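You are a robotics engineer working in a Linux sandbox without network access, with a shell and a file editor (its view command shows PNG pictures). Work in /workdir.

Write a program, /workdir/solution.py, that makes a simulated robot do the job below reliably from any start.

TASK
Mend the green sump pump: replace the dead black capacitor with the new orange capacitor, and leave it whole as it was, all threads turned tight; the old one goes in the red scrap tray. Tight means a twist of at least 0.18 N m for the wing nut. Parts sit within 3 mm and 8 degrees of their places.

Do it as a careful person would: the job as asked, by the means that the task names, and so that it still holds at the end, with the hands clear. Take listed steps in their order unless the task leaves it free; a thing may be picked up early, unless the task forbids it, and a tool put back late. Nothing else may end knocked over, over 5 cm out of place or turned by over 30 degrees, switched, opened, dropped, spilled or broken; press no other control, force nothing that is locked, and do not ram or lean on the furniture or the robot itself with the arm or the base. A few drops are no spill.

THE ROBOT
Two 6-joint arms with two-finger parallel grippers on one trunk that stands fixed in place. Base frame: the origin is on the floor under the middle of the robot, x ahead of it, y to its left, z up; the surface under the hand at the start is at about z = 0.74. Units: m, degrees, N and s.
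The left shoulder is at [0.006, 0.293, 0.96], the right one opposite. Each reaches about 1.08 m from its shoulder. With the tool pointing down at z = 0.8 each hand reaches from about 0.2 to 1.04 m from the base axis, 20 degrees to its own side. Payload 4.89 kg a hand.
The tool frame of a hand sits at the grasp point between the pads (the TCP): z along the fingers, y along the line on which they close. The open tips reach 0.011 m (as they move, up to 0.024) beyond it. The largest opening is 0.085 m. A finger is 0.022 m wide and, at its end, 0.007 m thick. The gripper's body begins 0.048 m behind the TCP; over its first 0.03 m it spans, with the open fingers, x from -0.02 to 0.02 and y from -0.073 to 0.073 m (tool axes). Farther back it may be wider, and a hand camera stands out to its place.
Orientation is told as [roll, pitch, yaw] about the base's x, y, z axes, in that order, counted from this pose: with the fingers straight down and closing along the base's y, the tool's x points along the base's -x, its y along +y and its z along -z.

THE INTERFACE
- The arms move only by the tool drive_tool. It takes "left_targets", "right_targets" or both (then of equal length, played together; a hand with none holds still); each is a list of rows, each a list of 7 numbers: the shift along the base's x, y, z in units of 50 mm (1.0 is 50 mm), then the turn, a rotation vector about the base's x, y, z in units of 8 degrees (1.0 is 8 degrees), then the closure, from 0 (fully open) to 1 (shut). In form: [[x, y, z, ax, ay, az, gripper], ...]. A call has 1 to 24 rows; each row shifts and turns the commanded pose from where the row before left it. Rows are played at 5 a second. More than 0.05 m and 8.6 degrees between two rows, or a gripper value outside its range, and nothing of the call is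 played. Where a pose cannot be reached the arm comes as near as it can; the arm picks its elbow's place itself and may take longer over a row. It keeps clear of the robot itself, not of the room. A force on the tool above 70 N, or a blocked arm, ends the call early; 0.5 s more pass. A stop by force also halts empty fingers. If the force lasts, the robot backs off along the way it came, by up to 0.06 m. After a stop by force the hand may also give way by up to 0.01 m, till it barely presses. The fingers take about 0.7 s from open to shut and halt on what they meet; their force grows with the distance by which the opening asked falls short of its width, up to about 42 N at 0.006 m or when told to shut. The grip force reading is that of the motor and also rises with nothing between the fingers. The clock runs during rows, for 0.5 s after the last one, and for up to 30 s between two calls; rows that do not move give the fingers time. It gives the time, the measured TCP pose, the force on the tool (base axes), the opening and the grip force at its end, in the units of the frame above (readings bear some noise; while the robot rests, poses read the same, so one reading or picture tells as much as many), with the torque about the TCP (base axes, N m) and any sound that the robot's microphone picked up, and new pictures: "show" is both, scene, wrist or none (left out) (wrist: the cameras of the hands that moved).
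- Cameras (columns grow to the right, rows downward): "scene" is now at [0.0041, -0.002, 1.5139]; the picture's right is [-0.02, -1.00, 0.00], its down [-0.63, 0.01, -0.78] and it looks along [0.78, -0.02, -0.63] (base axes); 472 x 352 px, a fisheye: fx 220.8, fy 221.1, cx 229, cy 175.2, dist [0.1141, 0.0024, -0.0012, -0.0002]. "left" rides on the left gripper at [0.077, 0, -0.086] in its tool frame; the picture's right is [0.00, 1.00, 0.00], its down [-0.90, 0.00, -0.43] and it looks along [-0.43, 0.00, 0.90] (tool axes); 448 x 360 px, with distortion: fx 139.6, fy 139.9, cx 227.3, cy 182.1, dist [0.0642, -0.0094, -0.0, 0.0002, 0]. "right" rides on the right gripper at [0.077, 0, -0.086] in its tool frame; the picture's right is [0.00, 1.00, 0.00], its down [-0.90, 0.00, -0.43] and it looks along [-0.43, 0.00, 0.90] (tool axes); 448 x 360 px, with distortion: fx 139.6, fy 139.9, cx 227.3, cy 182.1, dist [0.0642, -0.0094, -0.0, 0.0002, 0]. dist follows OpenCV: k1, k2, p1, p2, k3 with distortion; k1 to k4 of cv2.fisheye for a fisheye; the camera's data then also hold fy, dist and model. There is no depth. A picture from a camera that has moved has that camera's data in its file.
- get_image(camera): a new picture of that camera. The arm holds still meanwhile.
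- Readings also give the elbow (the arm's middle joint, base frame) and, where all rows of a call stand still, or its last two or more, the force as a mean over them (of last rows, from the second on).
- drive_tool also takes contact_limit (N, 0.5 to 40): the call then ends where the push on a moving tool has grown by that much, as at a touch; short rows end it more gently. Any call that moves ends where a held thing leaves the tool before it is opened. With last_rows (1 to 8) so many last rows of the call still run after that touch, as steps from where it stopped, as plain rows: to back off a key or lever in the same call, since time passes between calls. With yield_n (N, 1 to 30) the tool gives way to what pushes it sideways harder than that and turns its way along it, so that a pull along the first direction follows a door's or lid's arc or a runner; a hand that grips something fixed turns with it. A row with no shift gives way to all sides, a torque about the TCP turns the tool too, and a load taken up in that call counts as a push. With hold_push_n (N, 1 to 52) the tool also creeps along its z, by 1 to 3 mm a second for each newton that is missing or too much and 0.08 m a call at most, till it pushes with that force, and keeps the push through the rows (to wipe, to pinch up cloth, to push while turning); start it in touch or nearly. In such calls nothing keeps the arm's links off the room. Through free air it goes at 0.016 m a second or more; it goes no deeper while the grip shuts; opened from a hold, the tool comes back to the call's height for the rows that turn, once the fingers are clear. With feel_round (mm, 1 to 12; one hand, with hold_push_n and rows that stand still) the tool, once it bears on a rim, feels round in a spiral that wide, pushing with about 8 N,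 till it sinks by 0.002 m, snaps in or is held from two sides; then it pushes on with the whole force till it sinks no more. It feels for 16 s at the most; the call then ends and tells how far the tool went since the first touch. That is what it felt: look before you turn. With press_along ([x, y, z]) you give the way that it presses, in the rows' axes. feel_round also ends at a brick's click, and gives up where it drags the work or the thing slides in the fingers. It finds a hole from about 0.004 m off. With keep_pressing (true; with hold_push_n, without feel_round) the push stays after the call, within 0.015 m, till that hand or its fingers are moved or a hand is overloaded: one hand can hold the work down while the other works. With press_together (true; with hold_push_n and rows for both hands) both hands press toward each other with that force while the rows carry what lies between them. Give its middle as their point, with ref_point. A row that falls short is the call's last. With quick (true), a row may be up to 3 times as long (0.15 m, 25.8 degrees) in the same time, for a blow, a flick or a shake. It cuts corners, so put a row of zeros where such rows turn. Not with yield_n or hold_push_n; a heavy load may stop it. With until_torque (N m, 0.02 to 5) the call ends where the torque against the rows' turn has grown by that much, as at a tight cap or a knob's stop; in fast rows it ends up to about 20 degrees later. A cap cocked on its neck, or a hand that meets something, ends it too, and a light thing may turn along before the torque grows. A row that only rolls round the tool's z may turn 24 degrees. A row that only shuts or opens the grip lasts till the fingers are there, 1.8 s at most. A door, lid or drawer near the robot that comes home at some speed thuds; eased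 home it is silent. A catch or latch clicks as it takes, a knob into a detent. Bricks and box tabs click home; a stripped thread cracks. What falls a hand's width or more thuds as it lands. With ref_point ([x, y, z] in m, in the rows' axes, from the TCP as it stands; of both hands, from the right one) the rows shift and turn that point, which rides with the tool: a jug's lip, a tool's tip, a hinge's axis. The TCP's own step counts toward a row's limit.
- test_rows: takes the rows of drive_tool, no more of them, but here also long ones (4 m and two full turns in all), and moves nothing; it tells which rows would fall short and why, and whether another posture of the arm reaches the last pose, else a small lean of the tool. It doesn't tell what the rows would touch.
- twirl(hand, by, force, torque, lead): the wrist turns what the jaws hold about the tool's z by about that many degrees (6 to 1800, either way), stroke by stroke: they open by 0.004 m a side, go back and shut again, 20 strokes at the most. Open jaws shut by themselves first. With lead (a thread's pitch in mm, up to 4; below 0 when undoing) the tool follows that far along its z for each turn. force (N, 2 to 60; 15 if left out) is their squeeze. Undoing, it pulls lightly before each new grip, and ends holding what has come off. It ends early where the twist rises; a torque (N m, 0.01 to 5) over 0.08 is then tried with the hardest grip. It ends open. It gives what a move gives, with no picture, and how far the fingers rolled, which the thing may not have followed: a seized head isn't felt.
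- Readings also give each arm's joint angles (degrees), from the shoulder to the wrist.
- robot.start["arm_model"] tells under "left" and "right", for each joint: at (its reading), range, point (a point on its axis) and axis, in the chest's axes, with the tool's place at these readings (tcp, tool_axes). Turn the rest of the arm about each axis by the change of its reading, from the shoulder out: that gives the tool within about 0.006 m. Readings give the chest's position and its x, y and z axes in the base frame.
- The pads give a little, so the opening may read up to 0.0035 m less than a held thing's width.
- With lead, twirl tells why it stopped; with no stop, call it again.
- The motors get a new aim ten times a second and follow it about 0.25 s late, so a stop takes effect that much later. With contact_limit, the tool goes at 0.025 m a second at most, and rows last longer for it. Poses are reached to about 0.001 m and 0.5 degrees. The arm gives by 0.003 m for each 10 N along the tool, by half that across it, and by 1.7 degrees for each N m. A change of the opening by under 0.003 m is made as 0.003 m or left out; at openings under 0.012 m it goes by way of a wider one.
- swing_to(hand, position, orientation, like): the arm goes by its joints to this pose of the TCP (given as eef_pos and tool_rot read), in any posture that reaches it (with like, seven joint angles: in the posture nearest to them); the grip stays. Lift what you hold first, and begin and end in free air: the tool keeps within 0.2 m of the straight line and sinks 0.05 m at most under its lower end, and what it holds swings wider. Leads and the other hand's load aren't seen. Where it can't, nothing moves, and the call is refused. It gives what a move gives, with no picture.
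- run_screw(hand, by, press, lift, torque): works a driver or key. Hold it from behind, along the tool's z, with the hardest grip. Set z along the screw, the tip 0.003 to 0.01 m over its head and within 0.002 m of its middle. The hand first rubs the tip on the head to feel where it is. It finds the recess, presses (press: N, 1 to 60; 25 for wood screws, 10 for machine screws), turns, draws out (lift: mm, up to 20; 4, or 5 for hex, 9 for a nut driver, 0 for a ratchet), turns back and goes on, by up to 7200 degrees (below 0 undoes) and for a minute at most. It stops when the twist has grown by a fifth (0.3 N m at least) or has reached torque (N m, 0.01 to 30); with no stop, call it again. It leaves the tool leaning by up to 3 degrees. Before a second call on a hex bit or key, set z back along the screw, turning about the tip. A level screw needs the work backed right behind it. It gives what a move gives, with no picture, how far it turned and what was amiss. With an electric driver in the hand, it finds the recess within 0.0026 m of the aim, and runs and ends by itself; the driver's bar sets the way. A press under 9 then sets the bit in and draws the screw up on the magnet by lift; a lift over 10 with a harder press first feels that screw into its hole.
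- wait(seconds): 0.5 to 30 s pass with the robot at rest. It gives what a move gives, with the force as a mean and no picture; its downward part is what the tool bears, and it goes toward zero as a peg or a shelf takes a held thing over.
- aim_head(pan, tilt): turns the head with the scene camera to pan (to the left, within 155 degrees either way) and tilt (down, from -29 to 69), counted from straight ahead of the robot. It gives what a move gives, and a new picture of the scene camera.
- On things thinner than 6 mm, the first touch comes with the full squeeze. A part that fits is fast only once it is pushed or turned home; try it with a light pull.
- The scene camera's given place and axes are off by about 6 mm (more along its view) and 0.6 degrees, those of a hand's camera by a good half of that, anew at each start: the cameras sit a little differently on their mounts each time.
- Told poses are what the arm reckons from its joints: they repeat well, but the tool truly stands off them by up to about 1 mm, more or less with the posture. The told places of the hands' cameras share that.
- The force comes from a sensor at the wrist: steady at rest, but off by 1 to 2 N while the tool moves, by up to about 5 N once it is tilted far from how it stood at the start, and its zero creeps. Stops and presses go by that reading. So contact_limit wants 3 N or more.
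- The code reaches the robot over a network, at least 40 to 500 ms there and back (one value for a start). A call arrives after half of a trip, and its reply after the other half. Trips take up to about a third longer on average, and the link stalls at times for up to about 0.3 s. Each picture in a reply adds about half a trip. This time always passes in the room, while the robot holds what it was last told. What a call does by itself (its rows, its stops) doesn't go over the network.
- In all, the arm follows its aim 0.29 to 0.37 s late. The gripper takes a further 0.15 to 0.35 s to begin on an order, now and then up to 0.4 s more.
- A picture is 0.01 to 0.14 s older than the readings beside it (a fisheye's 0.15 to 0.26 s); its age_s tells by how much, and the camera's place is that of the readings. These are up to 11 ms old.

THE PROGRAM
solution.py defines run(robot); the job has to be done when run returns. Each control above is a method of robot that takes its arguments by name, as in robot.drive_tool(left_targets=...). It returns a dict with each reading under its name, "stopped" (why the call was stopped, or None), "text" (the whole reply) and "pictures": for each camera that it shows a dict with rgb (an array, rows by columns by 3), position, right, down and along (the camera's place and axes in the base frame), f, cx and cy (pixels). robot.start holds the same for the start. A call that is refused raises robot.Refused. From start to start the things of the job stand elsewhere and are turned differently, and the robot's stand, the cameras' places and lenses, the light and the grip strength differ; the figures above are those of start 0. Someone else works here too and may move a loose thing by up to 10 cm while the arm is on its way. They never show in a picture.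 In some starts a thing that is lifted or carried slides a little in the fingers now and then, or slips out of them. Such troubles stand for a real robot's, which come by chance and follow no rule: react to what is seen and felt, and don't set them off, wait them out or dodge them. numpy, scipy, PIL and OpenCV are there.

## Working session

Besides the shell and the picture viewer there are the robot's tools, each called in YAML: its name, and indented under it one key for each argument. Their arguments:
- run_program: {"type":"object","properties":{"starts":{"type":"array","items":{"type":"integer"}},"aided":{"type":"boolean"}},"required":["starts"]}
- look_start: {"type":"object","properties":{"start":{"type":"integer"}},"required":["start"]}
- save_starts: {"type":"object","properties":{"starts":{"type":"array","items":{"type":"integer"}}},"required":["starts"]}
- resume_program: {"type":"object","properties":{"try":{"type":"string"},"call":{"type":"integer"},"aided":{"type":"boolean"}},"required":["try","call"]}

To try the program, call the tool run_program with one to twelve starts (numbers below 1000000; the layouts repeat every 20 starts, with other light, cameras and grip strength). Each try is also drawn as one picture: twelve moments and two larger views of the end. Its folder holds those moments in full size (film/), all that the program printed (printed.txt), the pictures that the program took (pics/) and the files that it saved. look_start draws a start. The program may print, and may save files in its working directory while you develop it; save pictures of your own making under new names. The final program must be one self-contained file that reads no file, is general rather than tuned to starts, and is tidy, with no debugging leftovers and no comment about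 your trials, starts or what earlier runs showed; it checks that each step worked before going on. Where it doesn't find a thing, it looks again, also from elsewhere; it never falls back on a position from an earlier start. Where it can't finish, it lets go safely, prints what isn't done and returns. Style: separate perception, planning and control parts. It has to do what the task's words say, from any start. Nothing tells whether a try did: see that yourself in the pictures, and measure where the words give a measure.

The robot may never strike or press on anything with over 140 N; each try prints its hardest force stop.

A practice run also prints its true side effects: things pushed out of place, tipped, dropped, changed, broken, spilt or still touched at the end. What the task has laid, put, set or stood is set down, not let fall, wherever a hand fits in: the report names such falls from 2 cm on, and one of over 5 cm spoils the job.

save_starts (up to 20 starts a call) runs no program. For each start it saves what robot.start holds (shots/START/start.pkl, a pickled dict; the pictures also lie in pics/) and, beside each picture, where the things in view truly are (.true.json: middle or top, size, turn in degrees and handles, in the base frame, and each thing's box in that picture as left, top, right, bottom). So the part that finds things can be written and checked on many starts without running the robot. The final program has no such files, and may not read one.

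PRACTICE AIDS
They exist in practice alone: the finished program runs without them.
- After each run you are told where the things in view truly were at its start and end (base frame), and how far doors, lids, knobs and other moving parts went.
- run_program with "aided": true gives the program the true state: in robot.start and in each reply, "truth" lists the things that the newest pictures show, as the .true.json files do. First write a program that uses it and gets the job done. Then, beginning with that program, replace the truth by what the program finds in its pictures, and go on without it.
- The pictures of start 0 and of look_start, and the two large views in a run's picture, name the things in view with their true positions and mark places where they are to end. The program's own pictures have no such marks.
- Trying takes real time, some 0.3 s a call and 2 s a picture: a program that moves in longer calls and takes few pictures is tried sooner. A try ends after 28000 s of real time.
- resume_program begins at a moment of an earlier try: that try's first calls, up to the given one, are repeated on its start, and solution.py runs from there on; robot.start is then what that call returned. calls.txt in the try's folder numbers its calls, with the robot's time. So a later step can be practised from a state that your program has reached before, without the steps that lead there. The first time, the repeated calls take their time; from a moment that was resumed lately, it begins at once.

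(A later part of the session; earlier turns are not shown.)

View /workdir/tmp/m1.png

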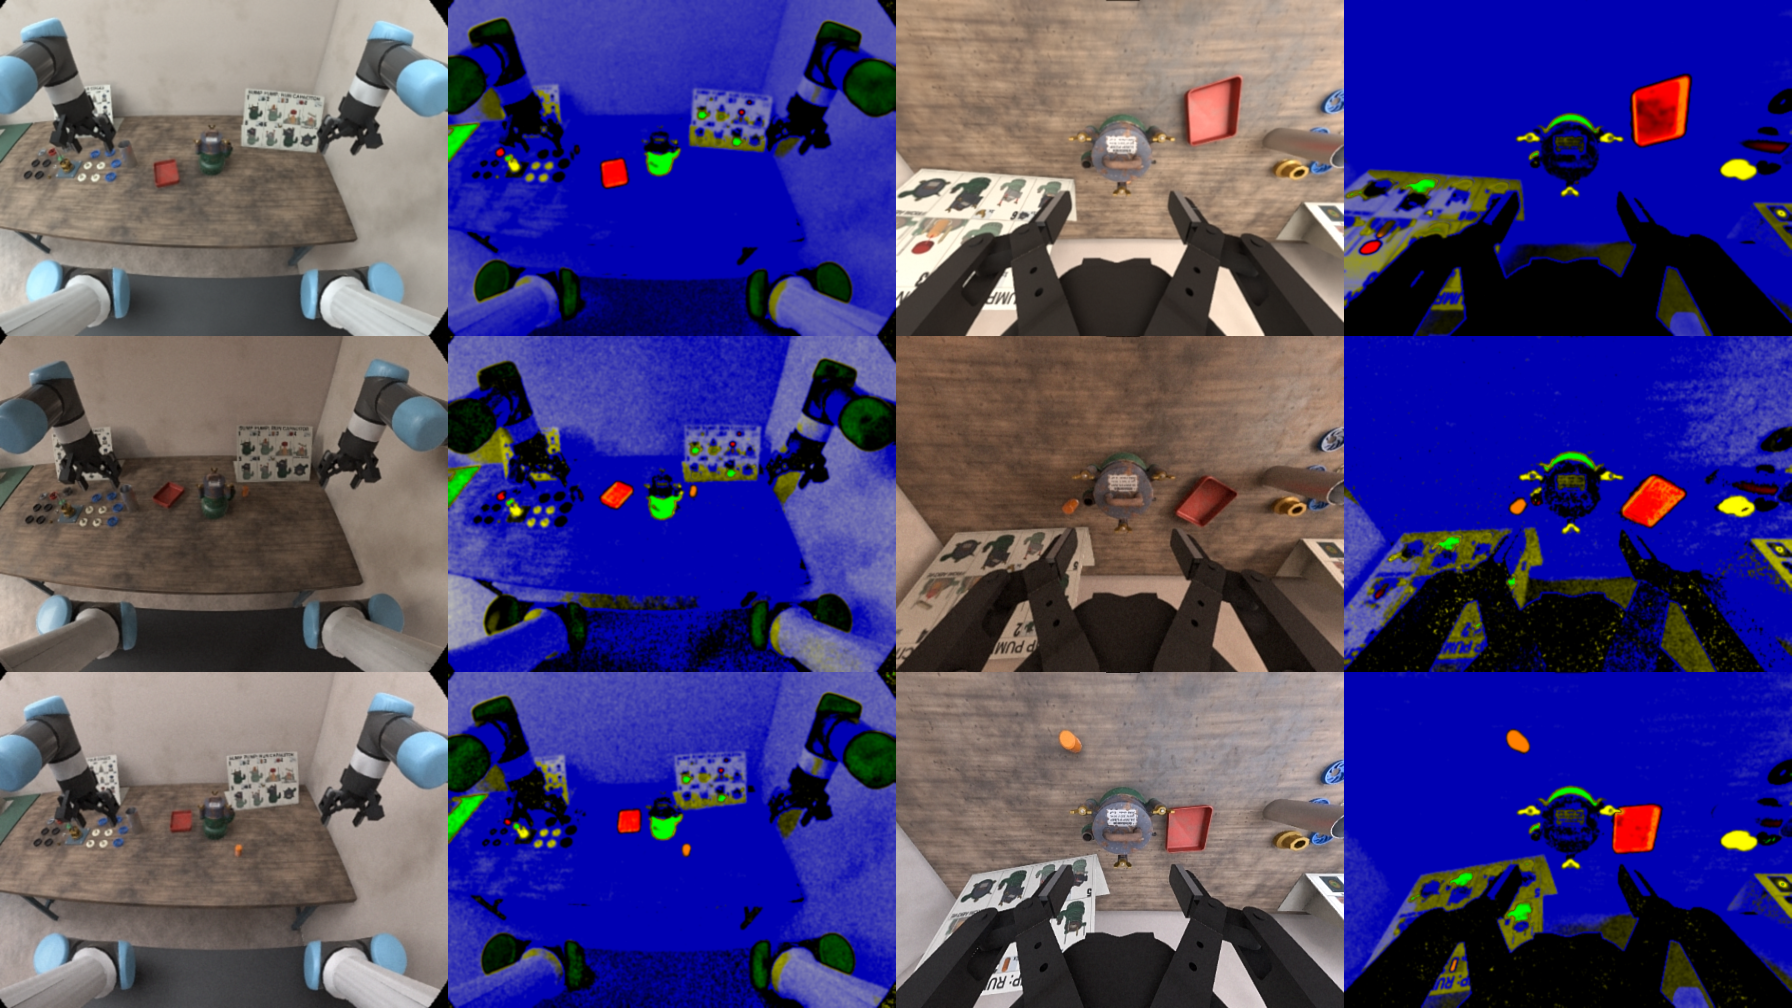

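```bash
cd /workdir; ls; ls src dev; wc -l src/* dev/*.py; cat dev/mk.sh; cat src/a_head.py; cat src/b_perception.py
```

```text
dev
pics
runs
shots
solution.py
src
start0
tab.py
tmp
dev:
all2.sh
base.py
crops.py
dbg.py
ds.py
e1.py
mk.sh
mont.py
p0.py
per.py
show.py
slides.py
stub.py
t1.py
t2.py
t3.py
t4.py
t5.py
t_carry.py
xl.py

src:
a_head.py
b_perception.py
c_planning.py
d_arm.py
e_job.py
  107 src/a_head.py
  242 src/b_perception.py
  186 src/c_planning.py
  139 src/d_arm.py
  484 src/e_job.py
   29 dev/base.py
   20 dev/crops.py
   39 dev/dbg.py
   22 dev/ds.py
   40 dev/e1.py
   13 dev/mont.py
   46 dev/p0.py
   24 dev/per.py
   18 dev/show.py
   17 dev/slides.py
   31 dev/stub.py
   20 dev/t1.py
   32 dev/t2.py
   23 dev/t3.py
   14 dev/t4.py
    9 dev/t5.py
   33 dev/t_carry.py
   47 dev/xl.py
 1635 total
#!/bin/bash
cd /workdir
case $1 in
 stub) cat src/a_head.py dev/stub.py src/c_planning.py src/d_arm.py src/e_job.py dev/dbg.py > solution.py;;
 dev) cat src/a_head.py src/b_perception.py src/c_planning.py src/d_arm.py src/e_job.py > solution.py; echo "LAST = {}" >> solution.py; cat dev/dbg.py >> solution.py;;
 final) cat src/a_head.py src/b_perception.py src/c_planning.py src/d_arm.py src/e_job.py > solution.py;;
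esac
python3 -c "import solution" && echo built
"""Replaces the run capacitor of the sump pump and puts the pump together again.

The file has four parts: what is known of the robot and the pump, perception (pictures to poses),
planning (grasps, parking places, routes) and control (arm motions and the steps of the job).
Lengths are in metres and angles in degrees, in the robot's base frame unless said otherwise.
"""
from dataclasses import dataclass
from itertools import product

import cv2
import numpy as np
from scipy.optimize import least_squares
from scipy.spatial.transform import Rotation

# ======================================================================================
# What is known of the robot and of the pump
# ======================================================================================

TABLE = 0.74
UP = np.array([0.0, 0.0, 1.0])
FULL_OPENING = 0.085
ARM_AXIS = {'left': np.array([0.06, 0.42]), 'right': np.array([0.06, -0.42])}
REST = {'left': np.array([0.36, 0.31, 1.17]), 'right': np.array([0.36, -0.31, 1.17])}
ROLL_RANGE = 168.0


@dataclass(frozen=True)
class Kind:
    """Measures of one kind of part. Its yaw is that of the axis along which the pads lie."""
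    name: str
    height: float
    radius: float     # of its footprint
    width: float      # between the pads
    tips: float       # height of the fingertips over its foot when it is gripped
    opening: float    # of the jaws on the way down
    seat: float       # height of its foot over the table when it is in the pump
    entry: float      # how far over that it first meets the pump
    draw: float       # straight lift that takes it clear of the pump
    period: float     # turn after which it looks the same; 0 for a round part
    squeeze: float = 0.0   # opening that is asked to grip it; more than 0 for a part that gives


NUT = Kind('wing nut', 0.020, 0.016, 0.0316, 0.0020, 0.048, 0.186, 0.006, 0.030, 180)
COVER = Kind('cover', 0.092, 0.080, 0.0116, 0.0605, 0.040, 0.132, 0.060, 0.075, 360)
BAR = Kind('clamp bar', 0.008, 0.040, 0.0139, 0.0012, 0.034, 0.175, 0.008, 0.030, 180)
CAP = Kind('cushion cap', 0.013, 0.020, 0.0389, 0.0015, 0.060, 0.162, 0.009, 0.045, 0, 0.0325)
OLD = Kind('dead capacitor', 0.055, 0.015, 0.0297, 0.0260, 0.050, 0.116, 0.020, 0.090, 0)
NEW = Kind('new capacitor', 0.055, 0.015, 0.0297, 0.0260, 0.050, 0.116, 0.020, 0.090, 0)
TRAY = Kind('scrap tray', 0.030, 0.088, 0.0, 0.0, 0.0, 0.0, 0.0, 0.0, 180)

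STUD_CIRCLE = 0.068
STUD_TURNS = 6.0          # turns of a wing nut between tight and free
PITCH = 0.001
NUT_TIGHT = NUT.seat - STUD_TURNS * PITCH
TRAY_FLOOR = 0.004
TIGHT_TORQUE = 0.30       # N m, well over the 0.18 that is asked


@dataclass(eq=False)
class Part:
    """A part, where it was last seen, and where it belongs in the pump."""
    kind: Kind
    pos: np.ndarray = None        # middle of its foot
    yaw: float = 0.0
    home: np.ndarray = None
    fitted: bool = False
    turns: float = 0.0            # of a wing nut, counted from tight


def wrap(angle, period=360.0):
    return (angle + period / 2) % period - period / 2


def unit(angle):
    return np.array([np.cos(np.radians(angle)), np.sin(np.radians(angle)), 0.0])


def bearing(vector):
    return float(np.degrees(np.arctan2(vector[1], vector[0])))


def flat_distance(a, b):
    return float(np.hypot(a[0] - b[0], a[1] - b[1]))


def about_z(angle):
    cos, sin, _ = unit(angle)
    return np.array([[cos, -sin, 0.0], [sin, cos, 0.0], [0.0, 0.0, 1.0]])


def attitude(yaw, tilt):
    """Axes of a part that is turned by yaw and has tipped that way by tilt."""
    cos, sin = np.cos(np.radians(tilt)), np.sin(np.radians(tilt))
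    return about_z(yaw) @ np.array([[cos, 0.0, sin], [0.0, 1.0, 0.0], [-sin, 0.0, cos]])


def tool_axes(yaw, lean=(0.0, 0.0)):
    """Axes of a tool that is rolled by yaw and whose fingers lean along the level vector lean."""
    tilt = Rotation.from_rotvec([lean[1], -lean[0], 0.0], degrees=True).as_matrix()
    return tilt @ about_z(yaw) @ np.diag([-1.0, 1.0, -1.0])


def fingertip_reach(opening):
    """How far the fingertips stand beyond the TCP."""
    return float(np.interp(opening, [0, 0.015, 0.032, 0.05, 0.085], [0.024, 0.0243, 0.0235, 0.0207, 0.0108]))


# ======================================================================================
# Perception
# ======================================================================================

def ramp(value, low, high):
    return np.clip((value - low) / (high - low), 0.0, 1.0)


# How much a pixel looks like a colour, from how much redder, yellower and lighter than the wood it is.
COLOURS = {
    'brass': lambda red, yellow, light, glare: ramp(yellow - red + 0.2 * np.maximum(light, 0), 0.05, 0.30)
    * ramp(red + 0.22 * light, 0.24, 0.14) * ramp(red, -0.30, -0.18),
    'orange': lambda red, yellow, light, glare: ramp(red + 0.22 * light + 0.1 * yellow, 0.10, 0.34)
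    * ramp(yellow, 0.0, 0.10),
    'red': lambda red, yellow, light, glare: ramp(red, 0.12, 0.48) * ramp(yellow, 0.25, 0.12),
    'green': lambda red, yellow, light, glare: ramp(red - yellow, -0.12, -0.36) * ramp(red, -0.15, -0.28),
    'white': lambda red, yellow, light, glare: ramp(light - glare, -0.05, 0.55) * ramp(np.abs(red - yellow), 0.30, 0.15),
    'steel': lambda red, yellow, light, glare: ramp(red + yellow, -0.02, -0.26) * ramp(light, -1.0, -0.7),
    'black': lambda red, yellow, light, glare: ramp(np.abs(red), 0.36, 0.26)
    * np.maximum(ramp(light, -0.25, -0.70), ramp(red + yellow, -0.06, -0.24) * ramp(light, 0.35, 0.15)),
    'hole': lambda red, yellow, light, glare: ramp(light, -0.1, -1.1),
    'wood': lambda red, yellow, light, glare: ramp(np.abs(red - yellow), 0.10, 0.06)
    * ramp(np.abs(red + yellow + 0.05), 0.28, 0.22) * ramp(np.abs(light - glare + 0.1), 0.55, 0.45),
}
COLOURS['bore'] = lambda *tones: 1 - COLOURS['brass'](*tones)
COLOURS['rust'] = lambda *tones: 1 - COLOURS['steel'](*tones)


def ring(radius, *heights, x=0.0, y=0.0):
    return np.array([(x, y, z) + radius * unit(angle) for z in heights for angle in range(0, 360, 20)])


def block(xs, ys, zs):
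    return np.array(list(product(xs, ys, zs)), float)


def wing(side):
    outline = ((0.0045, 0.002), (0.0075, 0.002), (0.0158, 0.0135), (0.0158, 0.020), (0.011, 0.020), (0.0045, 0.010))
    return np.array([(x, side * y, z) for x in (-0.00175, 0.00175) for y, z in outline])


def ears(colour, radius, height):
    return [(colour, ring(radius, height, x=x, y=y)) for x, y, _ in (STUD_CIRCLE * unit(a) for a in (30, 150, 270))]


HANDLE = ((0.033, 0.057), (0.030, 0.075), (0.020, 0.087), (0.008, 0.091))

# Each part as convex pieces of one colour, later ones hiding earlier ones. The last gives its own colour.
SHAPES = {
    NUT: [('brass', np.vstack([ring(0.0075, 0.0), ring(0.0055, 0.010)])), ('bore', ring(0.0028, 0.010)),
          ('brass', wing(1)), ('brass', wing(-1))],
    COVER: [*ears('hole', 0.0036, 0.048), ('steel', ring(0.047, 0.057)),
            ('rust', np.vstack([block((-x, x), (-0.0055, 0.0055), [z]) for x, z in HANDLE])),
            ('white', block((-0.023, 0.023), (0.0095, 0.0375), [0.057]))],
    BAR: [('white', np.vstack([ring(0.007, 0.008, x=x) for x in (-0.033, 0.033)]))],
    CAP: [('red', ring(0.0195, 0.0, 0.013))],
    OLD: [('black', ring(0.015, 0.0, 0.055))],
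    NEW: [('orange', ring(0.015, 0.0, 0.055))],
    TRAY: [('red', block((-0.055, 0.055), (-0.070, 0.070), (0.0, 0.030)))],
}


import os
SIG=float(os.environ.get('SIG',3));WREG=float(os.environ.get('WREG',0.15))
class View:
    """One picture: its camera, and its colours relative to the wood of the table."""

    def __init__(self, picture, shift=0.0):
        self.origin = np.asarray(picture['position'], float) + shift
        self.axes = np.array([picture['right'], picture['down'], picture['along']], float).T
        self.focal = np.array([picture['f'], picture.get('fy', picture['f'])], float)
        self.middle = np.array([picture['cx'], picture['cy']], float)
        terms = np.append(picture.get('dist', []), np.zeros(5))
        if picture.get('model') == 'fisheye':
            self.angles = np.linspace(0.0, 1.5, 400)
            slope, terms = self.angles, terms[:4]
        else:
            self.angles = np.linspace(0.0, 1.15, 400)
            slope, terms = np.tan(self.angles), terms[[0, 1, 4]]
        self.radii = np.maximum.accumulate(slope * np.polyval([*terms[::-1], 1.0], slope ** 2))
        logs = np.log(cv2.GaussianBlur(np.asarray(picture['rgb'], np.float32), (0, 0), 0.6) + 8)
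        self.size = np.array(logs.shape[1::-1])
        tones = np.dstack([logs[..., 0] - logs[..., 1], logs[..., 1] - logs[..., 2], logs.mean(axis=2)])
        red, yellow, light = np.moveaxis(tones - self._wood(tones), 2, 0)
        glare = cv2.medianBlur(np.uint8(ramp(light, -0.1, 0.9) * 255), 71) / 255 - 0.1
        self.tones = red, yellow, light, glare
        self._maps = {}

    def _wood(self, tones):
        pixels = np.mgrid[4:self.size[0]:8, 4:self.size[1]:8].reshape(2, -1).T
        x, y, _ = self.on_plane(pixels, TABLE).T
        samples = tones[pixels[:, 1], pixels[:, 0]]
        lit = samples[:, 2] > np.percentile(samples[:, 2], 75) - 0.8
        on_table = lit & (np.abs(x - 0.68) < 0.33) & (np.abs(y) < 0.45)
        return np.median(samples[on_table if on_table.sum() > 40 else lit], axis=0)

    def project(self, points):
        local = (points - self.origin) @ self.axes
        aside = np.maximum(np.hypot(local[..., 0], local[..., 1]), 1e-9)
        radius = np.interp(np.arctan2(aside, local[..., 2]), self.angles, self.radii)
        return self.middle + self.focal * local[..., :2] * (radius / aside)[..., None]

    def rays(self, pixels):
        offset = (pixels - self.middle) / self.focal
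        radius = np.maximum(np.linalg.norm(offset, axis=-1, keepdims=True), 1e-9)
        angle = np.interp(radius, self.radii, self.angles)
        return np.concatenate([offset / radius * np.sin(angle), np.cos(angle)], axis=-1) @ self.axes.T

    def on_plane(self, pixels, z):
        rays = self.rays(pixels)
        return self.origin + rays * (z - self.origin[2]) / np.minimum(rays[..., 2:], -1e-3)

    def colour(self, name):
        if name not in self._maps:
            likeness = COLOURS[name](*self.tones).astype(np.float32)
            self._maps[name] = cv2.GaussianBlur(likeness, (0, 0), 0.7)
        return self._maps[name]

    def shows(self, name, points):
        """Tells for each point whether the picture has that colour where the point would be."""
        pixels = np.rint(self.project(points)).astype(int)
        inside = np.all((pixels >= 0) & (pixels < self.size), axis=-1)
        column, row = np.moveaxis(np.clip(pixels, 0, self.size - 1), -1, 0)
        return inside & (self.colour(name)[row, column] > 0.5)

    def blobs(self, name):
        """Middles and areas of the patches that have that colour."""
        mask = cv2.morphologyEx((self.colour(name) > 0.45).astype(np.uint8), cv2.MORPH_CLOSE, np.ones((3, 3)))
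        _, _, stats, middles = cv2.connectedComponentsWithStats(mask)
        return zip(middles[1:], stats[1:, cv2.CC_STAT_AREA])


@dataclass
class Sighting:
    """A part as a picture shows it. One that has tipped over is tilted toward its yaw."""
    pos: np.ndarray
    yaw: float
    tilt: float = 0.0
    quality: float = 0.0


class Match:
    """Draws a shape into a patch of a picture, and rates how well the colours agree."""

    def __init__(self, view, shape, points):
        self.view, self.shape = view, shape
        self.names = list(dict.fromkeys(name for name, _ in shape))
        self.vertices = np.vstack([vertices for _, vertices in shape])
        self.breaks = np.cumsum([len(vertices) for _, vertices in shape])[:-1]
        pixels = view.project(points)
        self.corner = pixels.min(axis=0) - 5
        extent = pixels.max(axis=0) + 5 - self.corner
        self.zoom = min(4.0, 260 / extent.max())
        warp = np.hstack([np.eye(2), -self.corner[:, None]]) * self.zoom
        self.canvas = tuple(int(length) for length in extent * self.zoom)
        self.maps = [cv2.warpAffine(view.colour(name), warp, self.canvas, borderValue=0.4) for name in self.names]
        self.gains = [likeness - cv2.GaussianBlur(likeness, (0, 0), SIG * self.zoom) + WREG * (likeness - 0.5)
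                      for likeness in self.maps]

    def draw(self, pos, axes):
        pixels = (self.view.project(pos + self.vertices @ axes.T) - self.corner) * self.zoom
        labels = np.full(self.canvas[::-1], 255, np.uint8)
        for (name, _), piece in zip(self.shape, np.split(np.rint(pixels * 16).astype(np.int32), self.breaks)):
            cv2.fillConvexPoly(labels, cv2.convexHull(piece), self.names.index(name), shift=4)
        return labels

    def score(self, pos, axes):
        labels = self.draw(pos, axes)
        return sum(float(gain[labels == k].sum()) for k, gain in enumerate(self.gains))

    def quality(self, pos, axes):
        """How much more of the shape's own colour there is within its outline than just around it."""
        labels, own = self.draw(pos, axes), self.names.index(self.shape[-1][0])
        inside = labels == own
        gap = cv2.distanceTransform((~inside).astype(np.uint8), cv2.DIST_L2, 3) / self.zoom
        around = (gap > 1.0) & (gap < 4.5)
        if not inside.any() or not around.any():
            return 0.0
        return float(self.maps[own][inside].mean() - self.maps[own][around].mean())


def climb(score, start, steps, halvings):
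    """Pattern search for the highest score."""
    best, top = np.array(start, float), score(np.array(start, float))
    moves = [sign * move for move in np.diag(steps) if move.any() for sign in (1, -1)]
    for scale in 0.5 ** np.arange(halvings):
        for _ in range(6):
            before = top
            for move in moves:
                value = score(best + move * scale)
                if value > top:
                    best, top = best + move * scale, value
            if top == before:
                break
    return top, best


def fit_part(view, kind, middle, floor, tilt):
    """Best pose, at this tilt and on a floor of this height, of a part whose own colour is seen about middle."""
    shape = [piece for piece in SHAPES[kind] if not tilt or piece[0] != 'bore']
    vertices = np.vstack([piece for _, piece in shape]) @ attitude(0.0, tilt).T
    own = np.vstack([piece for name, piece in shape if name == shape[-1][0]]) @ attitude(0.0, tilt).T
    pivot = (own.min(axis=0) + own.max(axis=0)) / 2
    z = floor - min(0.0, vertices[:, 2].min()) if tilt else floor
    x, y, _ = view.on_plane(middle, z + pivot[2])
    span = np.linalg.norm((vertices - pivot)[:, :2], axis=1).max()
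    match = Match(view, shape, ring(1.1 * span + 0.010, floor, z + vertices[:, 2].max(), x=x, y=y))

    def pose(state):
        x, y, yaw, scale = state
        return np.array([x, y, z + pivot[2]]) - scale * about_z(yaw) @ pivot, scale * attitude(yaw, tilt)

    def score(state):
        return match.score(*pose(state)) if abs(state[3] - 1) < 0.1 else -np.inf

    period = 360 if 0 < tilt < 180 else kind.period
    turn = 8.0 if period else 0.0
    tries = [climb(score, (x, y, yaw, 1.0), (0.003, 0.003, turn, 0.0), 1) for yaw in range(0, max(period, 1), 30)]
    tries = [climb(score, state, (0.0015, 0.0015, turn / 2, 0.04), 5)
             for _, state in sorted(tries, key=lambda found: -found[0])[:2]]
    state = max(tries, key=lambda found: found[0])[1]
    pos, axes = pose(state)
    return Sighting(np.append(pos[:2], z), wrap(state[2]), tilt, match.quality(pos, axes))


def sightings(view, kind, near, yaw, radius, tilts=(0.0,)):
    """Parts of this kind that stand within radius of near, on a floor of its height. The nearest comes first."""
    name, own = SHAPES[kind][-1][0], np.vstack([piece for name, piece in SHAPES[kind] if name == SHAPES[kind][-1][0]])
    centre = (own.min(axis=0) + own.max(axis=0)) / 2
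    middles = []
    for middle, area in view.blobs(name):
        spot = view.on_plane(middle, near[2] + centre[2])
        expected = cv2.contourArea(cv2.convexHull(view.project(spot + own - centre).astype(np.float32)))
        if flat_distance(spot, near) < radius + kind.radius and 0.2 * expected < area < 2.5 * expected + 10:
            middles.append(middle)
    middles.append(view.project(near + about_z(yaw) @ centre))
    fits = [max((fit_part(view, kind, middle, near[2], tilt) for tilt in tilts), key=lambda seen: seen.quality)
            for middle in middles]
    fits = [seen for seen in fits if seen.quality > 0.2 and flat_distance(seen.pos, near) < radius]
    return sorted(fits, key=lambda seen: flat_distance(seen.pos, near) - 0.05 * seen.quality)
```

```bash
cd /workdir; cat src/c_planning.py src/d_arm.py
```

```text
# ======================================================================================
# Planning
# ======================================================================================

@dataclass(frozen=True)
class Grasp:
    """How a hand stands at a part: its roll, and its tilt about the line on which the jaws close."""
    side: str
    yaw: float
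    pitch: float = 0.0

    @property
    def lean(self):
        return self.pitch * unit(self.yaw)[:2]

    @property
    def axes(self):
        return tool_axes(self.yaw, self.lean)

    def tcp(self, kind, foot, tips=None):
        """TCP that brings the fingertips to their height on a part of this kind."""
        bite = 0.003
        pivot = foot + UP * ((kind.tips if tips is None else tips) + bite)
        return pivot - self.axes[:, 2] * (fingertip_reach(kind.width) - bite)


def heading(side, tcp):
    """Tool yaw at which the wrist's last joint stands in the middle of its range."""
    offset = tcp[:2] - ARM_AXIS[side]
    aside = np.degrees(np.arcsin(min(1.0, 0.134 / np.linalg.norm(offset))))
    return bearing(offset) + (aside if side == 'left' else -aside)


def spare_reach(side, tcp, axes):
    """How much farther the arm could stretch at this pose."""
    wrist = tcp - 0.242 * axes[:, 2]
    offset = wrist[:2] - ARM_AXIS[side]
    outward = axes[:2, 2] @ offset / np.linalg.norm(offset)
    rise = wrist[2] - 0.1 * outward - 0.96
    level = np.sqrt(max(0.817 ** 2 - rise ** 2, 0.0)) + 0.1 * np.sqrt(1 - outward ** 2)
    return float(np.hypot(level, 0.134) - np.linalg.norm(offset))


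def within_reach(side, tcp, axes):
    """The point, drawn toward the arm as far as it has to be."""
    offset = np.append(tcp[:2] - ARM_AXIS[side], 0.0)
    return tcp - offset / np.linalg.norm(offset) * max(0.0, 0.006 - spare_reach(side, tcp, axes))


def column(side, tcp, axes, top):
    """Points on the way from tcp up to the height top, straight up as far as the arm reaches."""
    heights = np.linspace(tcp[2], top, int(np.ceil(max(top - tcp[2], 0.0) / 0.04)) + 1)
    return [tcp] + [within_reach(side, np.append(tcp[:2], z), axes) for z in heights[1:]]


def hand_spheres(opening):
    """Spheres (x, y, z, radius in the tool's frame) that enclose fingers, body, camera and wrist."""
    y = opening / 2
    fingers = [(0, y + 0.002, 0.012, 0.012), (0, y + 0.004, -0.010, 0.013), (0, y + 0.014, -0.030, 0.017),
               (0, 0.028 + y / 2, -0.052, 0.022), (0, 0.050, -0.075, 0.022)]
    body = [(0, 0, -0.075, 0.030), (0, 0, -0.105, 0.040), (0, 0, -0.140, 0.042), (0, 0, -0.180, 0.045),
            (0, 0, -0.242, 0.060), (0.080, 0, -0.100, 0.028), (0.065, 0, -0.130, 0.030)]
    return np.array(fingers + [(x, -y, z, r) for x, y, z, r in fingers] + body, float)


class Bench:
    """What stands on the table, as upright cylinders (x, y, radius, top), and ways among them."""

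    def __init__(self, centre, yaw):
        self.centre, self.yaw = centre, yaw
        self.parts = []
        self.strangers = np.zeros((0, 4))
        self.bare = lambda points: np.ones(len(points), bool)

    def on_pump(self, x, y, z):
        return self.centre + about_z(self.yaw) @ np.array([x, y, z])

    def stud(self, index, z):
        return self.centre + STUD_CIRCLE * unit(self.yaw + 120 * index) + UP * z

    def cylinders(self, skip=None, pump=True):
        rows = []
        if pump:
            rows += [(*self.centre[:2], 0.062, TABLE + 0.135), (*self.centre[:2], 0.040, TABLE + 0.185),
                     (*self.on_pump(0.045, -0.080, 0)[:2], 0.024, TABLE + 0.10),
                     (*self.on_pump(0.040, 0.066, 0)[:2], 0.020, TABLE + 0.135)]
            for index in range(3):
                x, y, _ = self.stud(index, 0)
                rows += [(x, y, 0.012, TABLE + 0.135), (x, y, 0.004, TABLE + 0.192)]
        rows += [(*part.pos[:2], part.kind.radius, part.pos[2] + part.kind.height) for part in self.parts
                 if part is not skip and part.pos is not None and (pump or not part.fitted)]
        return np.vstack([np.reshape(rows, (-1, 4)), self.strangers])

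    def clearance(self, tcp, axes, opening, cylinders):
        spheres = hand_spheres(opening)
        middles = tcp + spheres[:, :3] @ axes.T
        aside = np.linalg.norm(middles[:, None, :2] - cylinders[:, :2], axis=2) - cylinders[:, 2]
        above = middles[:, None, 2] - cylinders[:, 3]
        gaps = np.hypot(np.maximum(aside, 0), np.maximum(above, 0)) + np.minimum(np.maximum(aside, above), 0)
        return float((gaps - spheres[:, 3:]).min(initial=1.0))

    def cruise_height(self, start, goal, hang, skip):
        """TCP height at which the hand, and a load that hangs so far below it, clears the way."""
        cylinders = self.cylinders(skip)
        way = np.linspace(start[:2], goal[:2], 30)
        aside = np.linalg.norm(way[:, None] - cylinders[:, :2], axis=2).min(axis=0) - cylinders[:, 2]
        top = cylinders[aside < 0.11, 3].max(initial=TABLE + 0.02)
        return max(top + 0.015 + hang, min(start[2], goal[2]))

    def rate(self, grasp, part, foot, in_pump):
        """Cost of holding the part at this place with this grasp, or None if that can't be done."""
        kind, axes = part.kind, grasp.axes
        tcp = grasp.tcp(kind, foot)
        lift = kind.draw if in_pump else 0.05
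        if abs(wrap(grasp.yaw - heading(grasp.side, tcp))) > ROLL_RANGE - 15:
            return None
        if spare_reach(grasp.side, tcp + UP * lift, axes) < 0.008:
            return None
        if in_pump:
            return abs(grasp.pitch)
        cylinders = self.cylinders(part)
        cylinders = cylinders[np.linalg.norm(cylinders[:, :2] - foot[:2], axis=1) + 0.05 > cylinders[:, 2]]
        room = min(self.clearance(point, axes, kind.opening, cylinders)
                   for point in column(grasp.side, tcp, axes, TABLE + 0.27))
        return abs(grasp.pitch) + 1000 * max(0.0, 0.025 - room) if room > 0.003 else None

    def yaws(self, part, in_pump):
        """Tool yaws at which the jaws fit the part, in the pump or as it stands on the table."""
        if part.kind is NUT and in_pump:
            return [bearing(part.home - self.centre) + turn + flip for turn in (0, -20, 20) for flip in (0, 180)]
        if in_pump:
            return [self.yaw + 90, self.yaw - 90]
        if part.kind.period == 0:
            return list(np.arange(-180.0, 180.0, 15.0))
        return [part.yaw, part.yaw + 180]

    def plan_transfer(self, side, part, goal, into_pump, max_pitch=12.0):
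        """Best pair of grasps, at the part and at its goal, with their cost; None if there is none."""
        best = None
        firsts = self.yaws(part, part.fitted)
        for pitch in sorted(np.arange(-max_pitch, max_pitch + 0.1, 1.5), key=abs):
            if best and best[0] <= abs(pitch):
                break
            takes = [(self.rate(Grasp(side, yaw, pitch), part, part.pos, part.fitted), yaw) for yaw in firsts]
            takes = [(cost, yaw) for cost, yaw in takes if cost is not None]
            if not takes:
                continue
            seconds = self.yaws(part, True) if into_pump else firsts[0] + np.arange(0.0, 360.0, 15.0)
            puts = [(self.rate(Grasp(side, yaw, pitch), part, goal, into_pump), yaw) for yaw in seconds]
            puts = [(cost, yaw) for cost, yaw in puts if cost is not None]
            for (take_cost, first), (put_cost, second) in product(takes, puts):
                if part.kind is COVER and into_pump and abs(wrap(first - part.yaw - second + self.yaw + 90)) > 1:
                    continue
                cost = take_cost + put_cost + abs(wrap(second - first)) / 200 + abs(wrap(first)) / 2000
                if best is None or cost < best[0]:
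                    best = cost, Grasp(side, first, pitch), Grasp(side, second, pitch)
        return best

    def parking_place(self, part, sides):
        """Bare spot near the pump where the hands that are named can set the part down and take it up."""
        grid = np.stack(np.meshgrid(np.arange(-0.36, 0.06, 0.01), np.arange(-0.36, 0.36, 0.01)), -1).reshape(-1, 2)
        spots = self.centre[:2] + grid
        free = spots[:, 0] > 0.30
        for x, y, radius, top in self.cylinders(part):
            hand = 0.125 if top > TABLE + 0.10 else 0.06
            need = max(radius + hand, part.kind.radius + max(0.06, radius + 0.03))
            free &= np.hypot(spots[:, 0] - x, spots[:, 1] - y) > need
        for side in sides:
            free &= np.abs(np.linalg.norm(spots - ARM_AXIS[side], axis=1) - 0.59) < 0.23
            free &= np.linalg.norm(spots - REST['left' if side == 'right' else 'right'][:2], axis=1) > 0.30
        ring = np.array([radius * unit(angle) for angle in range(0, 360, 30)
                         for radius in np.linspace(0, part.kind.radius + 0.04, 4)])
        own_side = np.mean([ARM_AXIS[side] for side in sides], axis=0)
        cost = np.linalg.norm(grid, axis=1) + 0.3 * np.linalg.norm(spots - own_side, axis=1)
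        for spot in spots[free][np.argsort(cost[free])]:
            place = np.append(spot, TABLE)
            if self.bare(place + ring).mean() > 0.9:
                return place
        return None


def working_side(bench):
    """The arm that has less far to go to the farthest wing nut."""
    return min(ARM_AXIS, key=lambda side: max(flat_distance(bench.stud(k, 0), ARM_AXIS[side]) for k in range(3)))


# ======================================================================================
# Control: one arm
# ======================================================================================

class Failure(Exception):
    """The job can't be finished."""


class Mishap(Exception):
    """A step went wrong and may be tried again."""


class Arm:
    """Queues rows for one arm, plays them, and keeps track of the pose that was commanded."""

    def __init__(self, robot, side):
        self.robot, self.side = robot, side
        self.reply = robot.start
        self.rows = []
        self.opening = FULL_OPENING
        self.camera_shift = np.zeros(3)
        self._adopt_readings()

    def reading(self, name):
        return np.asarray(self.reply[f'{self.side}_{name}'], float)

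    @property
    def pos(self):
        return self.reading('eef_pos')

    @property
    def axes(self):
        return Rotation.from_euler('xyz', self.reading('tool_rot'), degrees=True).as_matrix() @ tool_axes(0.0)

    @property
    def width(self):
        return float(self.reading('width'))

    @property
    def force(self):
        return self.reading('ft_force')

    @property
    def twist(self):
        """Torque with which a held thing resists being turned clockwise."""
        return float(-self.reading('torque') @ self.axes[:, 2])

    def holds(self, kind):
        if kind.squeeze:
            return self.width < kind.width + 0.004 and self.reading('finger_force') > 2.0
        return abs(self.width - kind.width) < 0.004

    def heard(self, sound):
        return any('heard' in line and sound in line for line in self.reply['text'].splitlines())

    def _measured_attitude(self):
        axes = self.axes
        level = axes[:2, 2]
        lean = level / max(np.linalg.norm(level), 1e-9) * np.degrees(np.arccos(min(1.0, -axes[2, 2])))
        yaw = bearing((tool_axes(0.0, lean) @ tool_axes(0.0)).T @ -axes[:, 0])
        joint = self.reading('joint angles')[-1]
        rough = heading(self.side, self.pos - 0.242 * axes[:, 2]) + (joint if self.side == 'left' else -joint)
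        return rough + wrap(yaw - rough), lean

    def _adopt_readings(self):
        self.aim = self.pos
        self.yaw, self.lean = self._measured_attitude()

    def _follow_readings(self):
        """Lets the commanded pose differ from the measured one by no more than the arm's play."""
        yaw, lean = self._measured_attitude()
        self.aim = self.pos + np.clip(self.aim - self.pos, -0.0005, 0.0005)
        self.yaw = yaw + np.clip(self.yaw - yaw, -0.4, 0.4)
        self.lean = lean + np.clip(self.lean - lean, -0.2, 0.2)

    def _row(self, shift, turn):
        closure = min(1.0, max(0.0, 1 - self.opening / FULL_OPENING))
        self.rows.append([float(value) for value in (*(shift / 0.05), *(turn / 8), closure)])

    def pause(self, rows=1):
        for _ in range(rows):
            self._row(np.zeros(3), np.zeros(3))
        return self

    def jaws(self, opening):
        if opening != self.opening:
            self.opening = opening
            self.pause()
        return self

    def to(self, pos=None, step=0.04, yaw=None, lean=None):
        """Queues a straight move."""
        pos = self.aim if pos is None else np.asarray(pos, float)
        yaw = self.yaw if yaw is None else yaw
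        lean = self.lean if lean is None else np.asarray(lean, float)
        turn = abs(yaw - self.yaw) + np.linalg.norm(lean - self.lean)
        count = int(np.ceil(max(np.linalg.norm(pos - self.aim) / step, turn / 8, 1e-6)))
        before = tool_axes(self.yaw, self.lean)
        for share in np.arange(1, count + 1) / count:
            after = tool_axes(self.yaw + (yaw - self.yaw) * share, self.lean + (lean - self.lean) * share)
            self._row((pos - self.aim) / count, Rotation.from_matrix(after @ before.T).as_rotvec(degrees=True))
            before = after
        self.aim, self.yaw, self.lean = pos, yaw, lean
        return self

    def roll(self, yaw, step=23.5):
        """Queues a turn about the tool's own axis."""
        count = int(np.ceil(abs(yaw - self.yaw) / step))
        for _ in range(count):
            self._row(np.zeros(3), -tool_axes(0.0, self.lean)[:, 2] * (yaw - self.yaw) / count)
        self.yaw = yaw
        return self

    def play(self, loaded=False, **options):
        """Plays what is queued. Tells what ended it early: 'touch', 'twist', 'empty', 'force' or None."""
        rows, self.rows = self.rows, []
        for first in range(0, len(rows), 24):
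            self.reply = self.robot.drive_tool(**{f'{self.side}_targets': rows[first:first + 24]}, **options)
            reason = self.reply['stopped']
            if reason:
                self._adopt_readings()
                for words, name in (('as was asked', 'touch'), ('torque grew', 'twist'), ('left the tool', 'empty')):
                    if words in reason:
                        return name
                return 'force'
        if not loaded:
            self._follow_readings()
        return None

    def legal_yaw(self, yaw, tcp):
        """The same yaw, counted within the wrist's range at this place."""
        middle = heading(self.side, tcp)
        return middle + float(np.clip(wrap(yaw - middle), -ROLL_RANGE, ROLL_RANGE))

    def look(self):
        picture = self.robot.get_image(camera=self.side)['pictures'][self.side]
        return View(picture, self.axes @ self.camera_shift)
```

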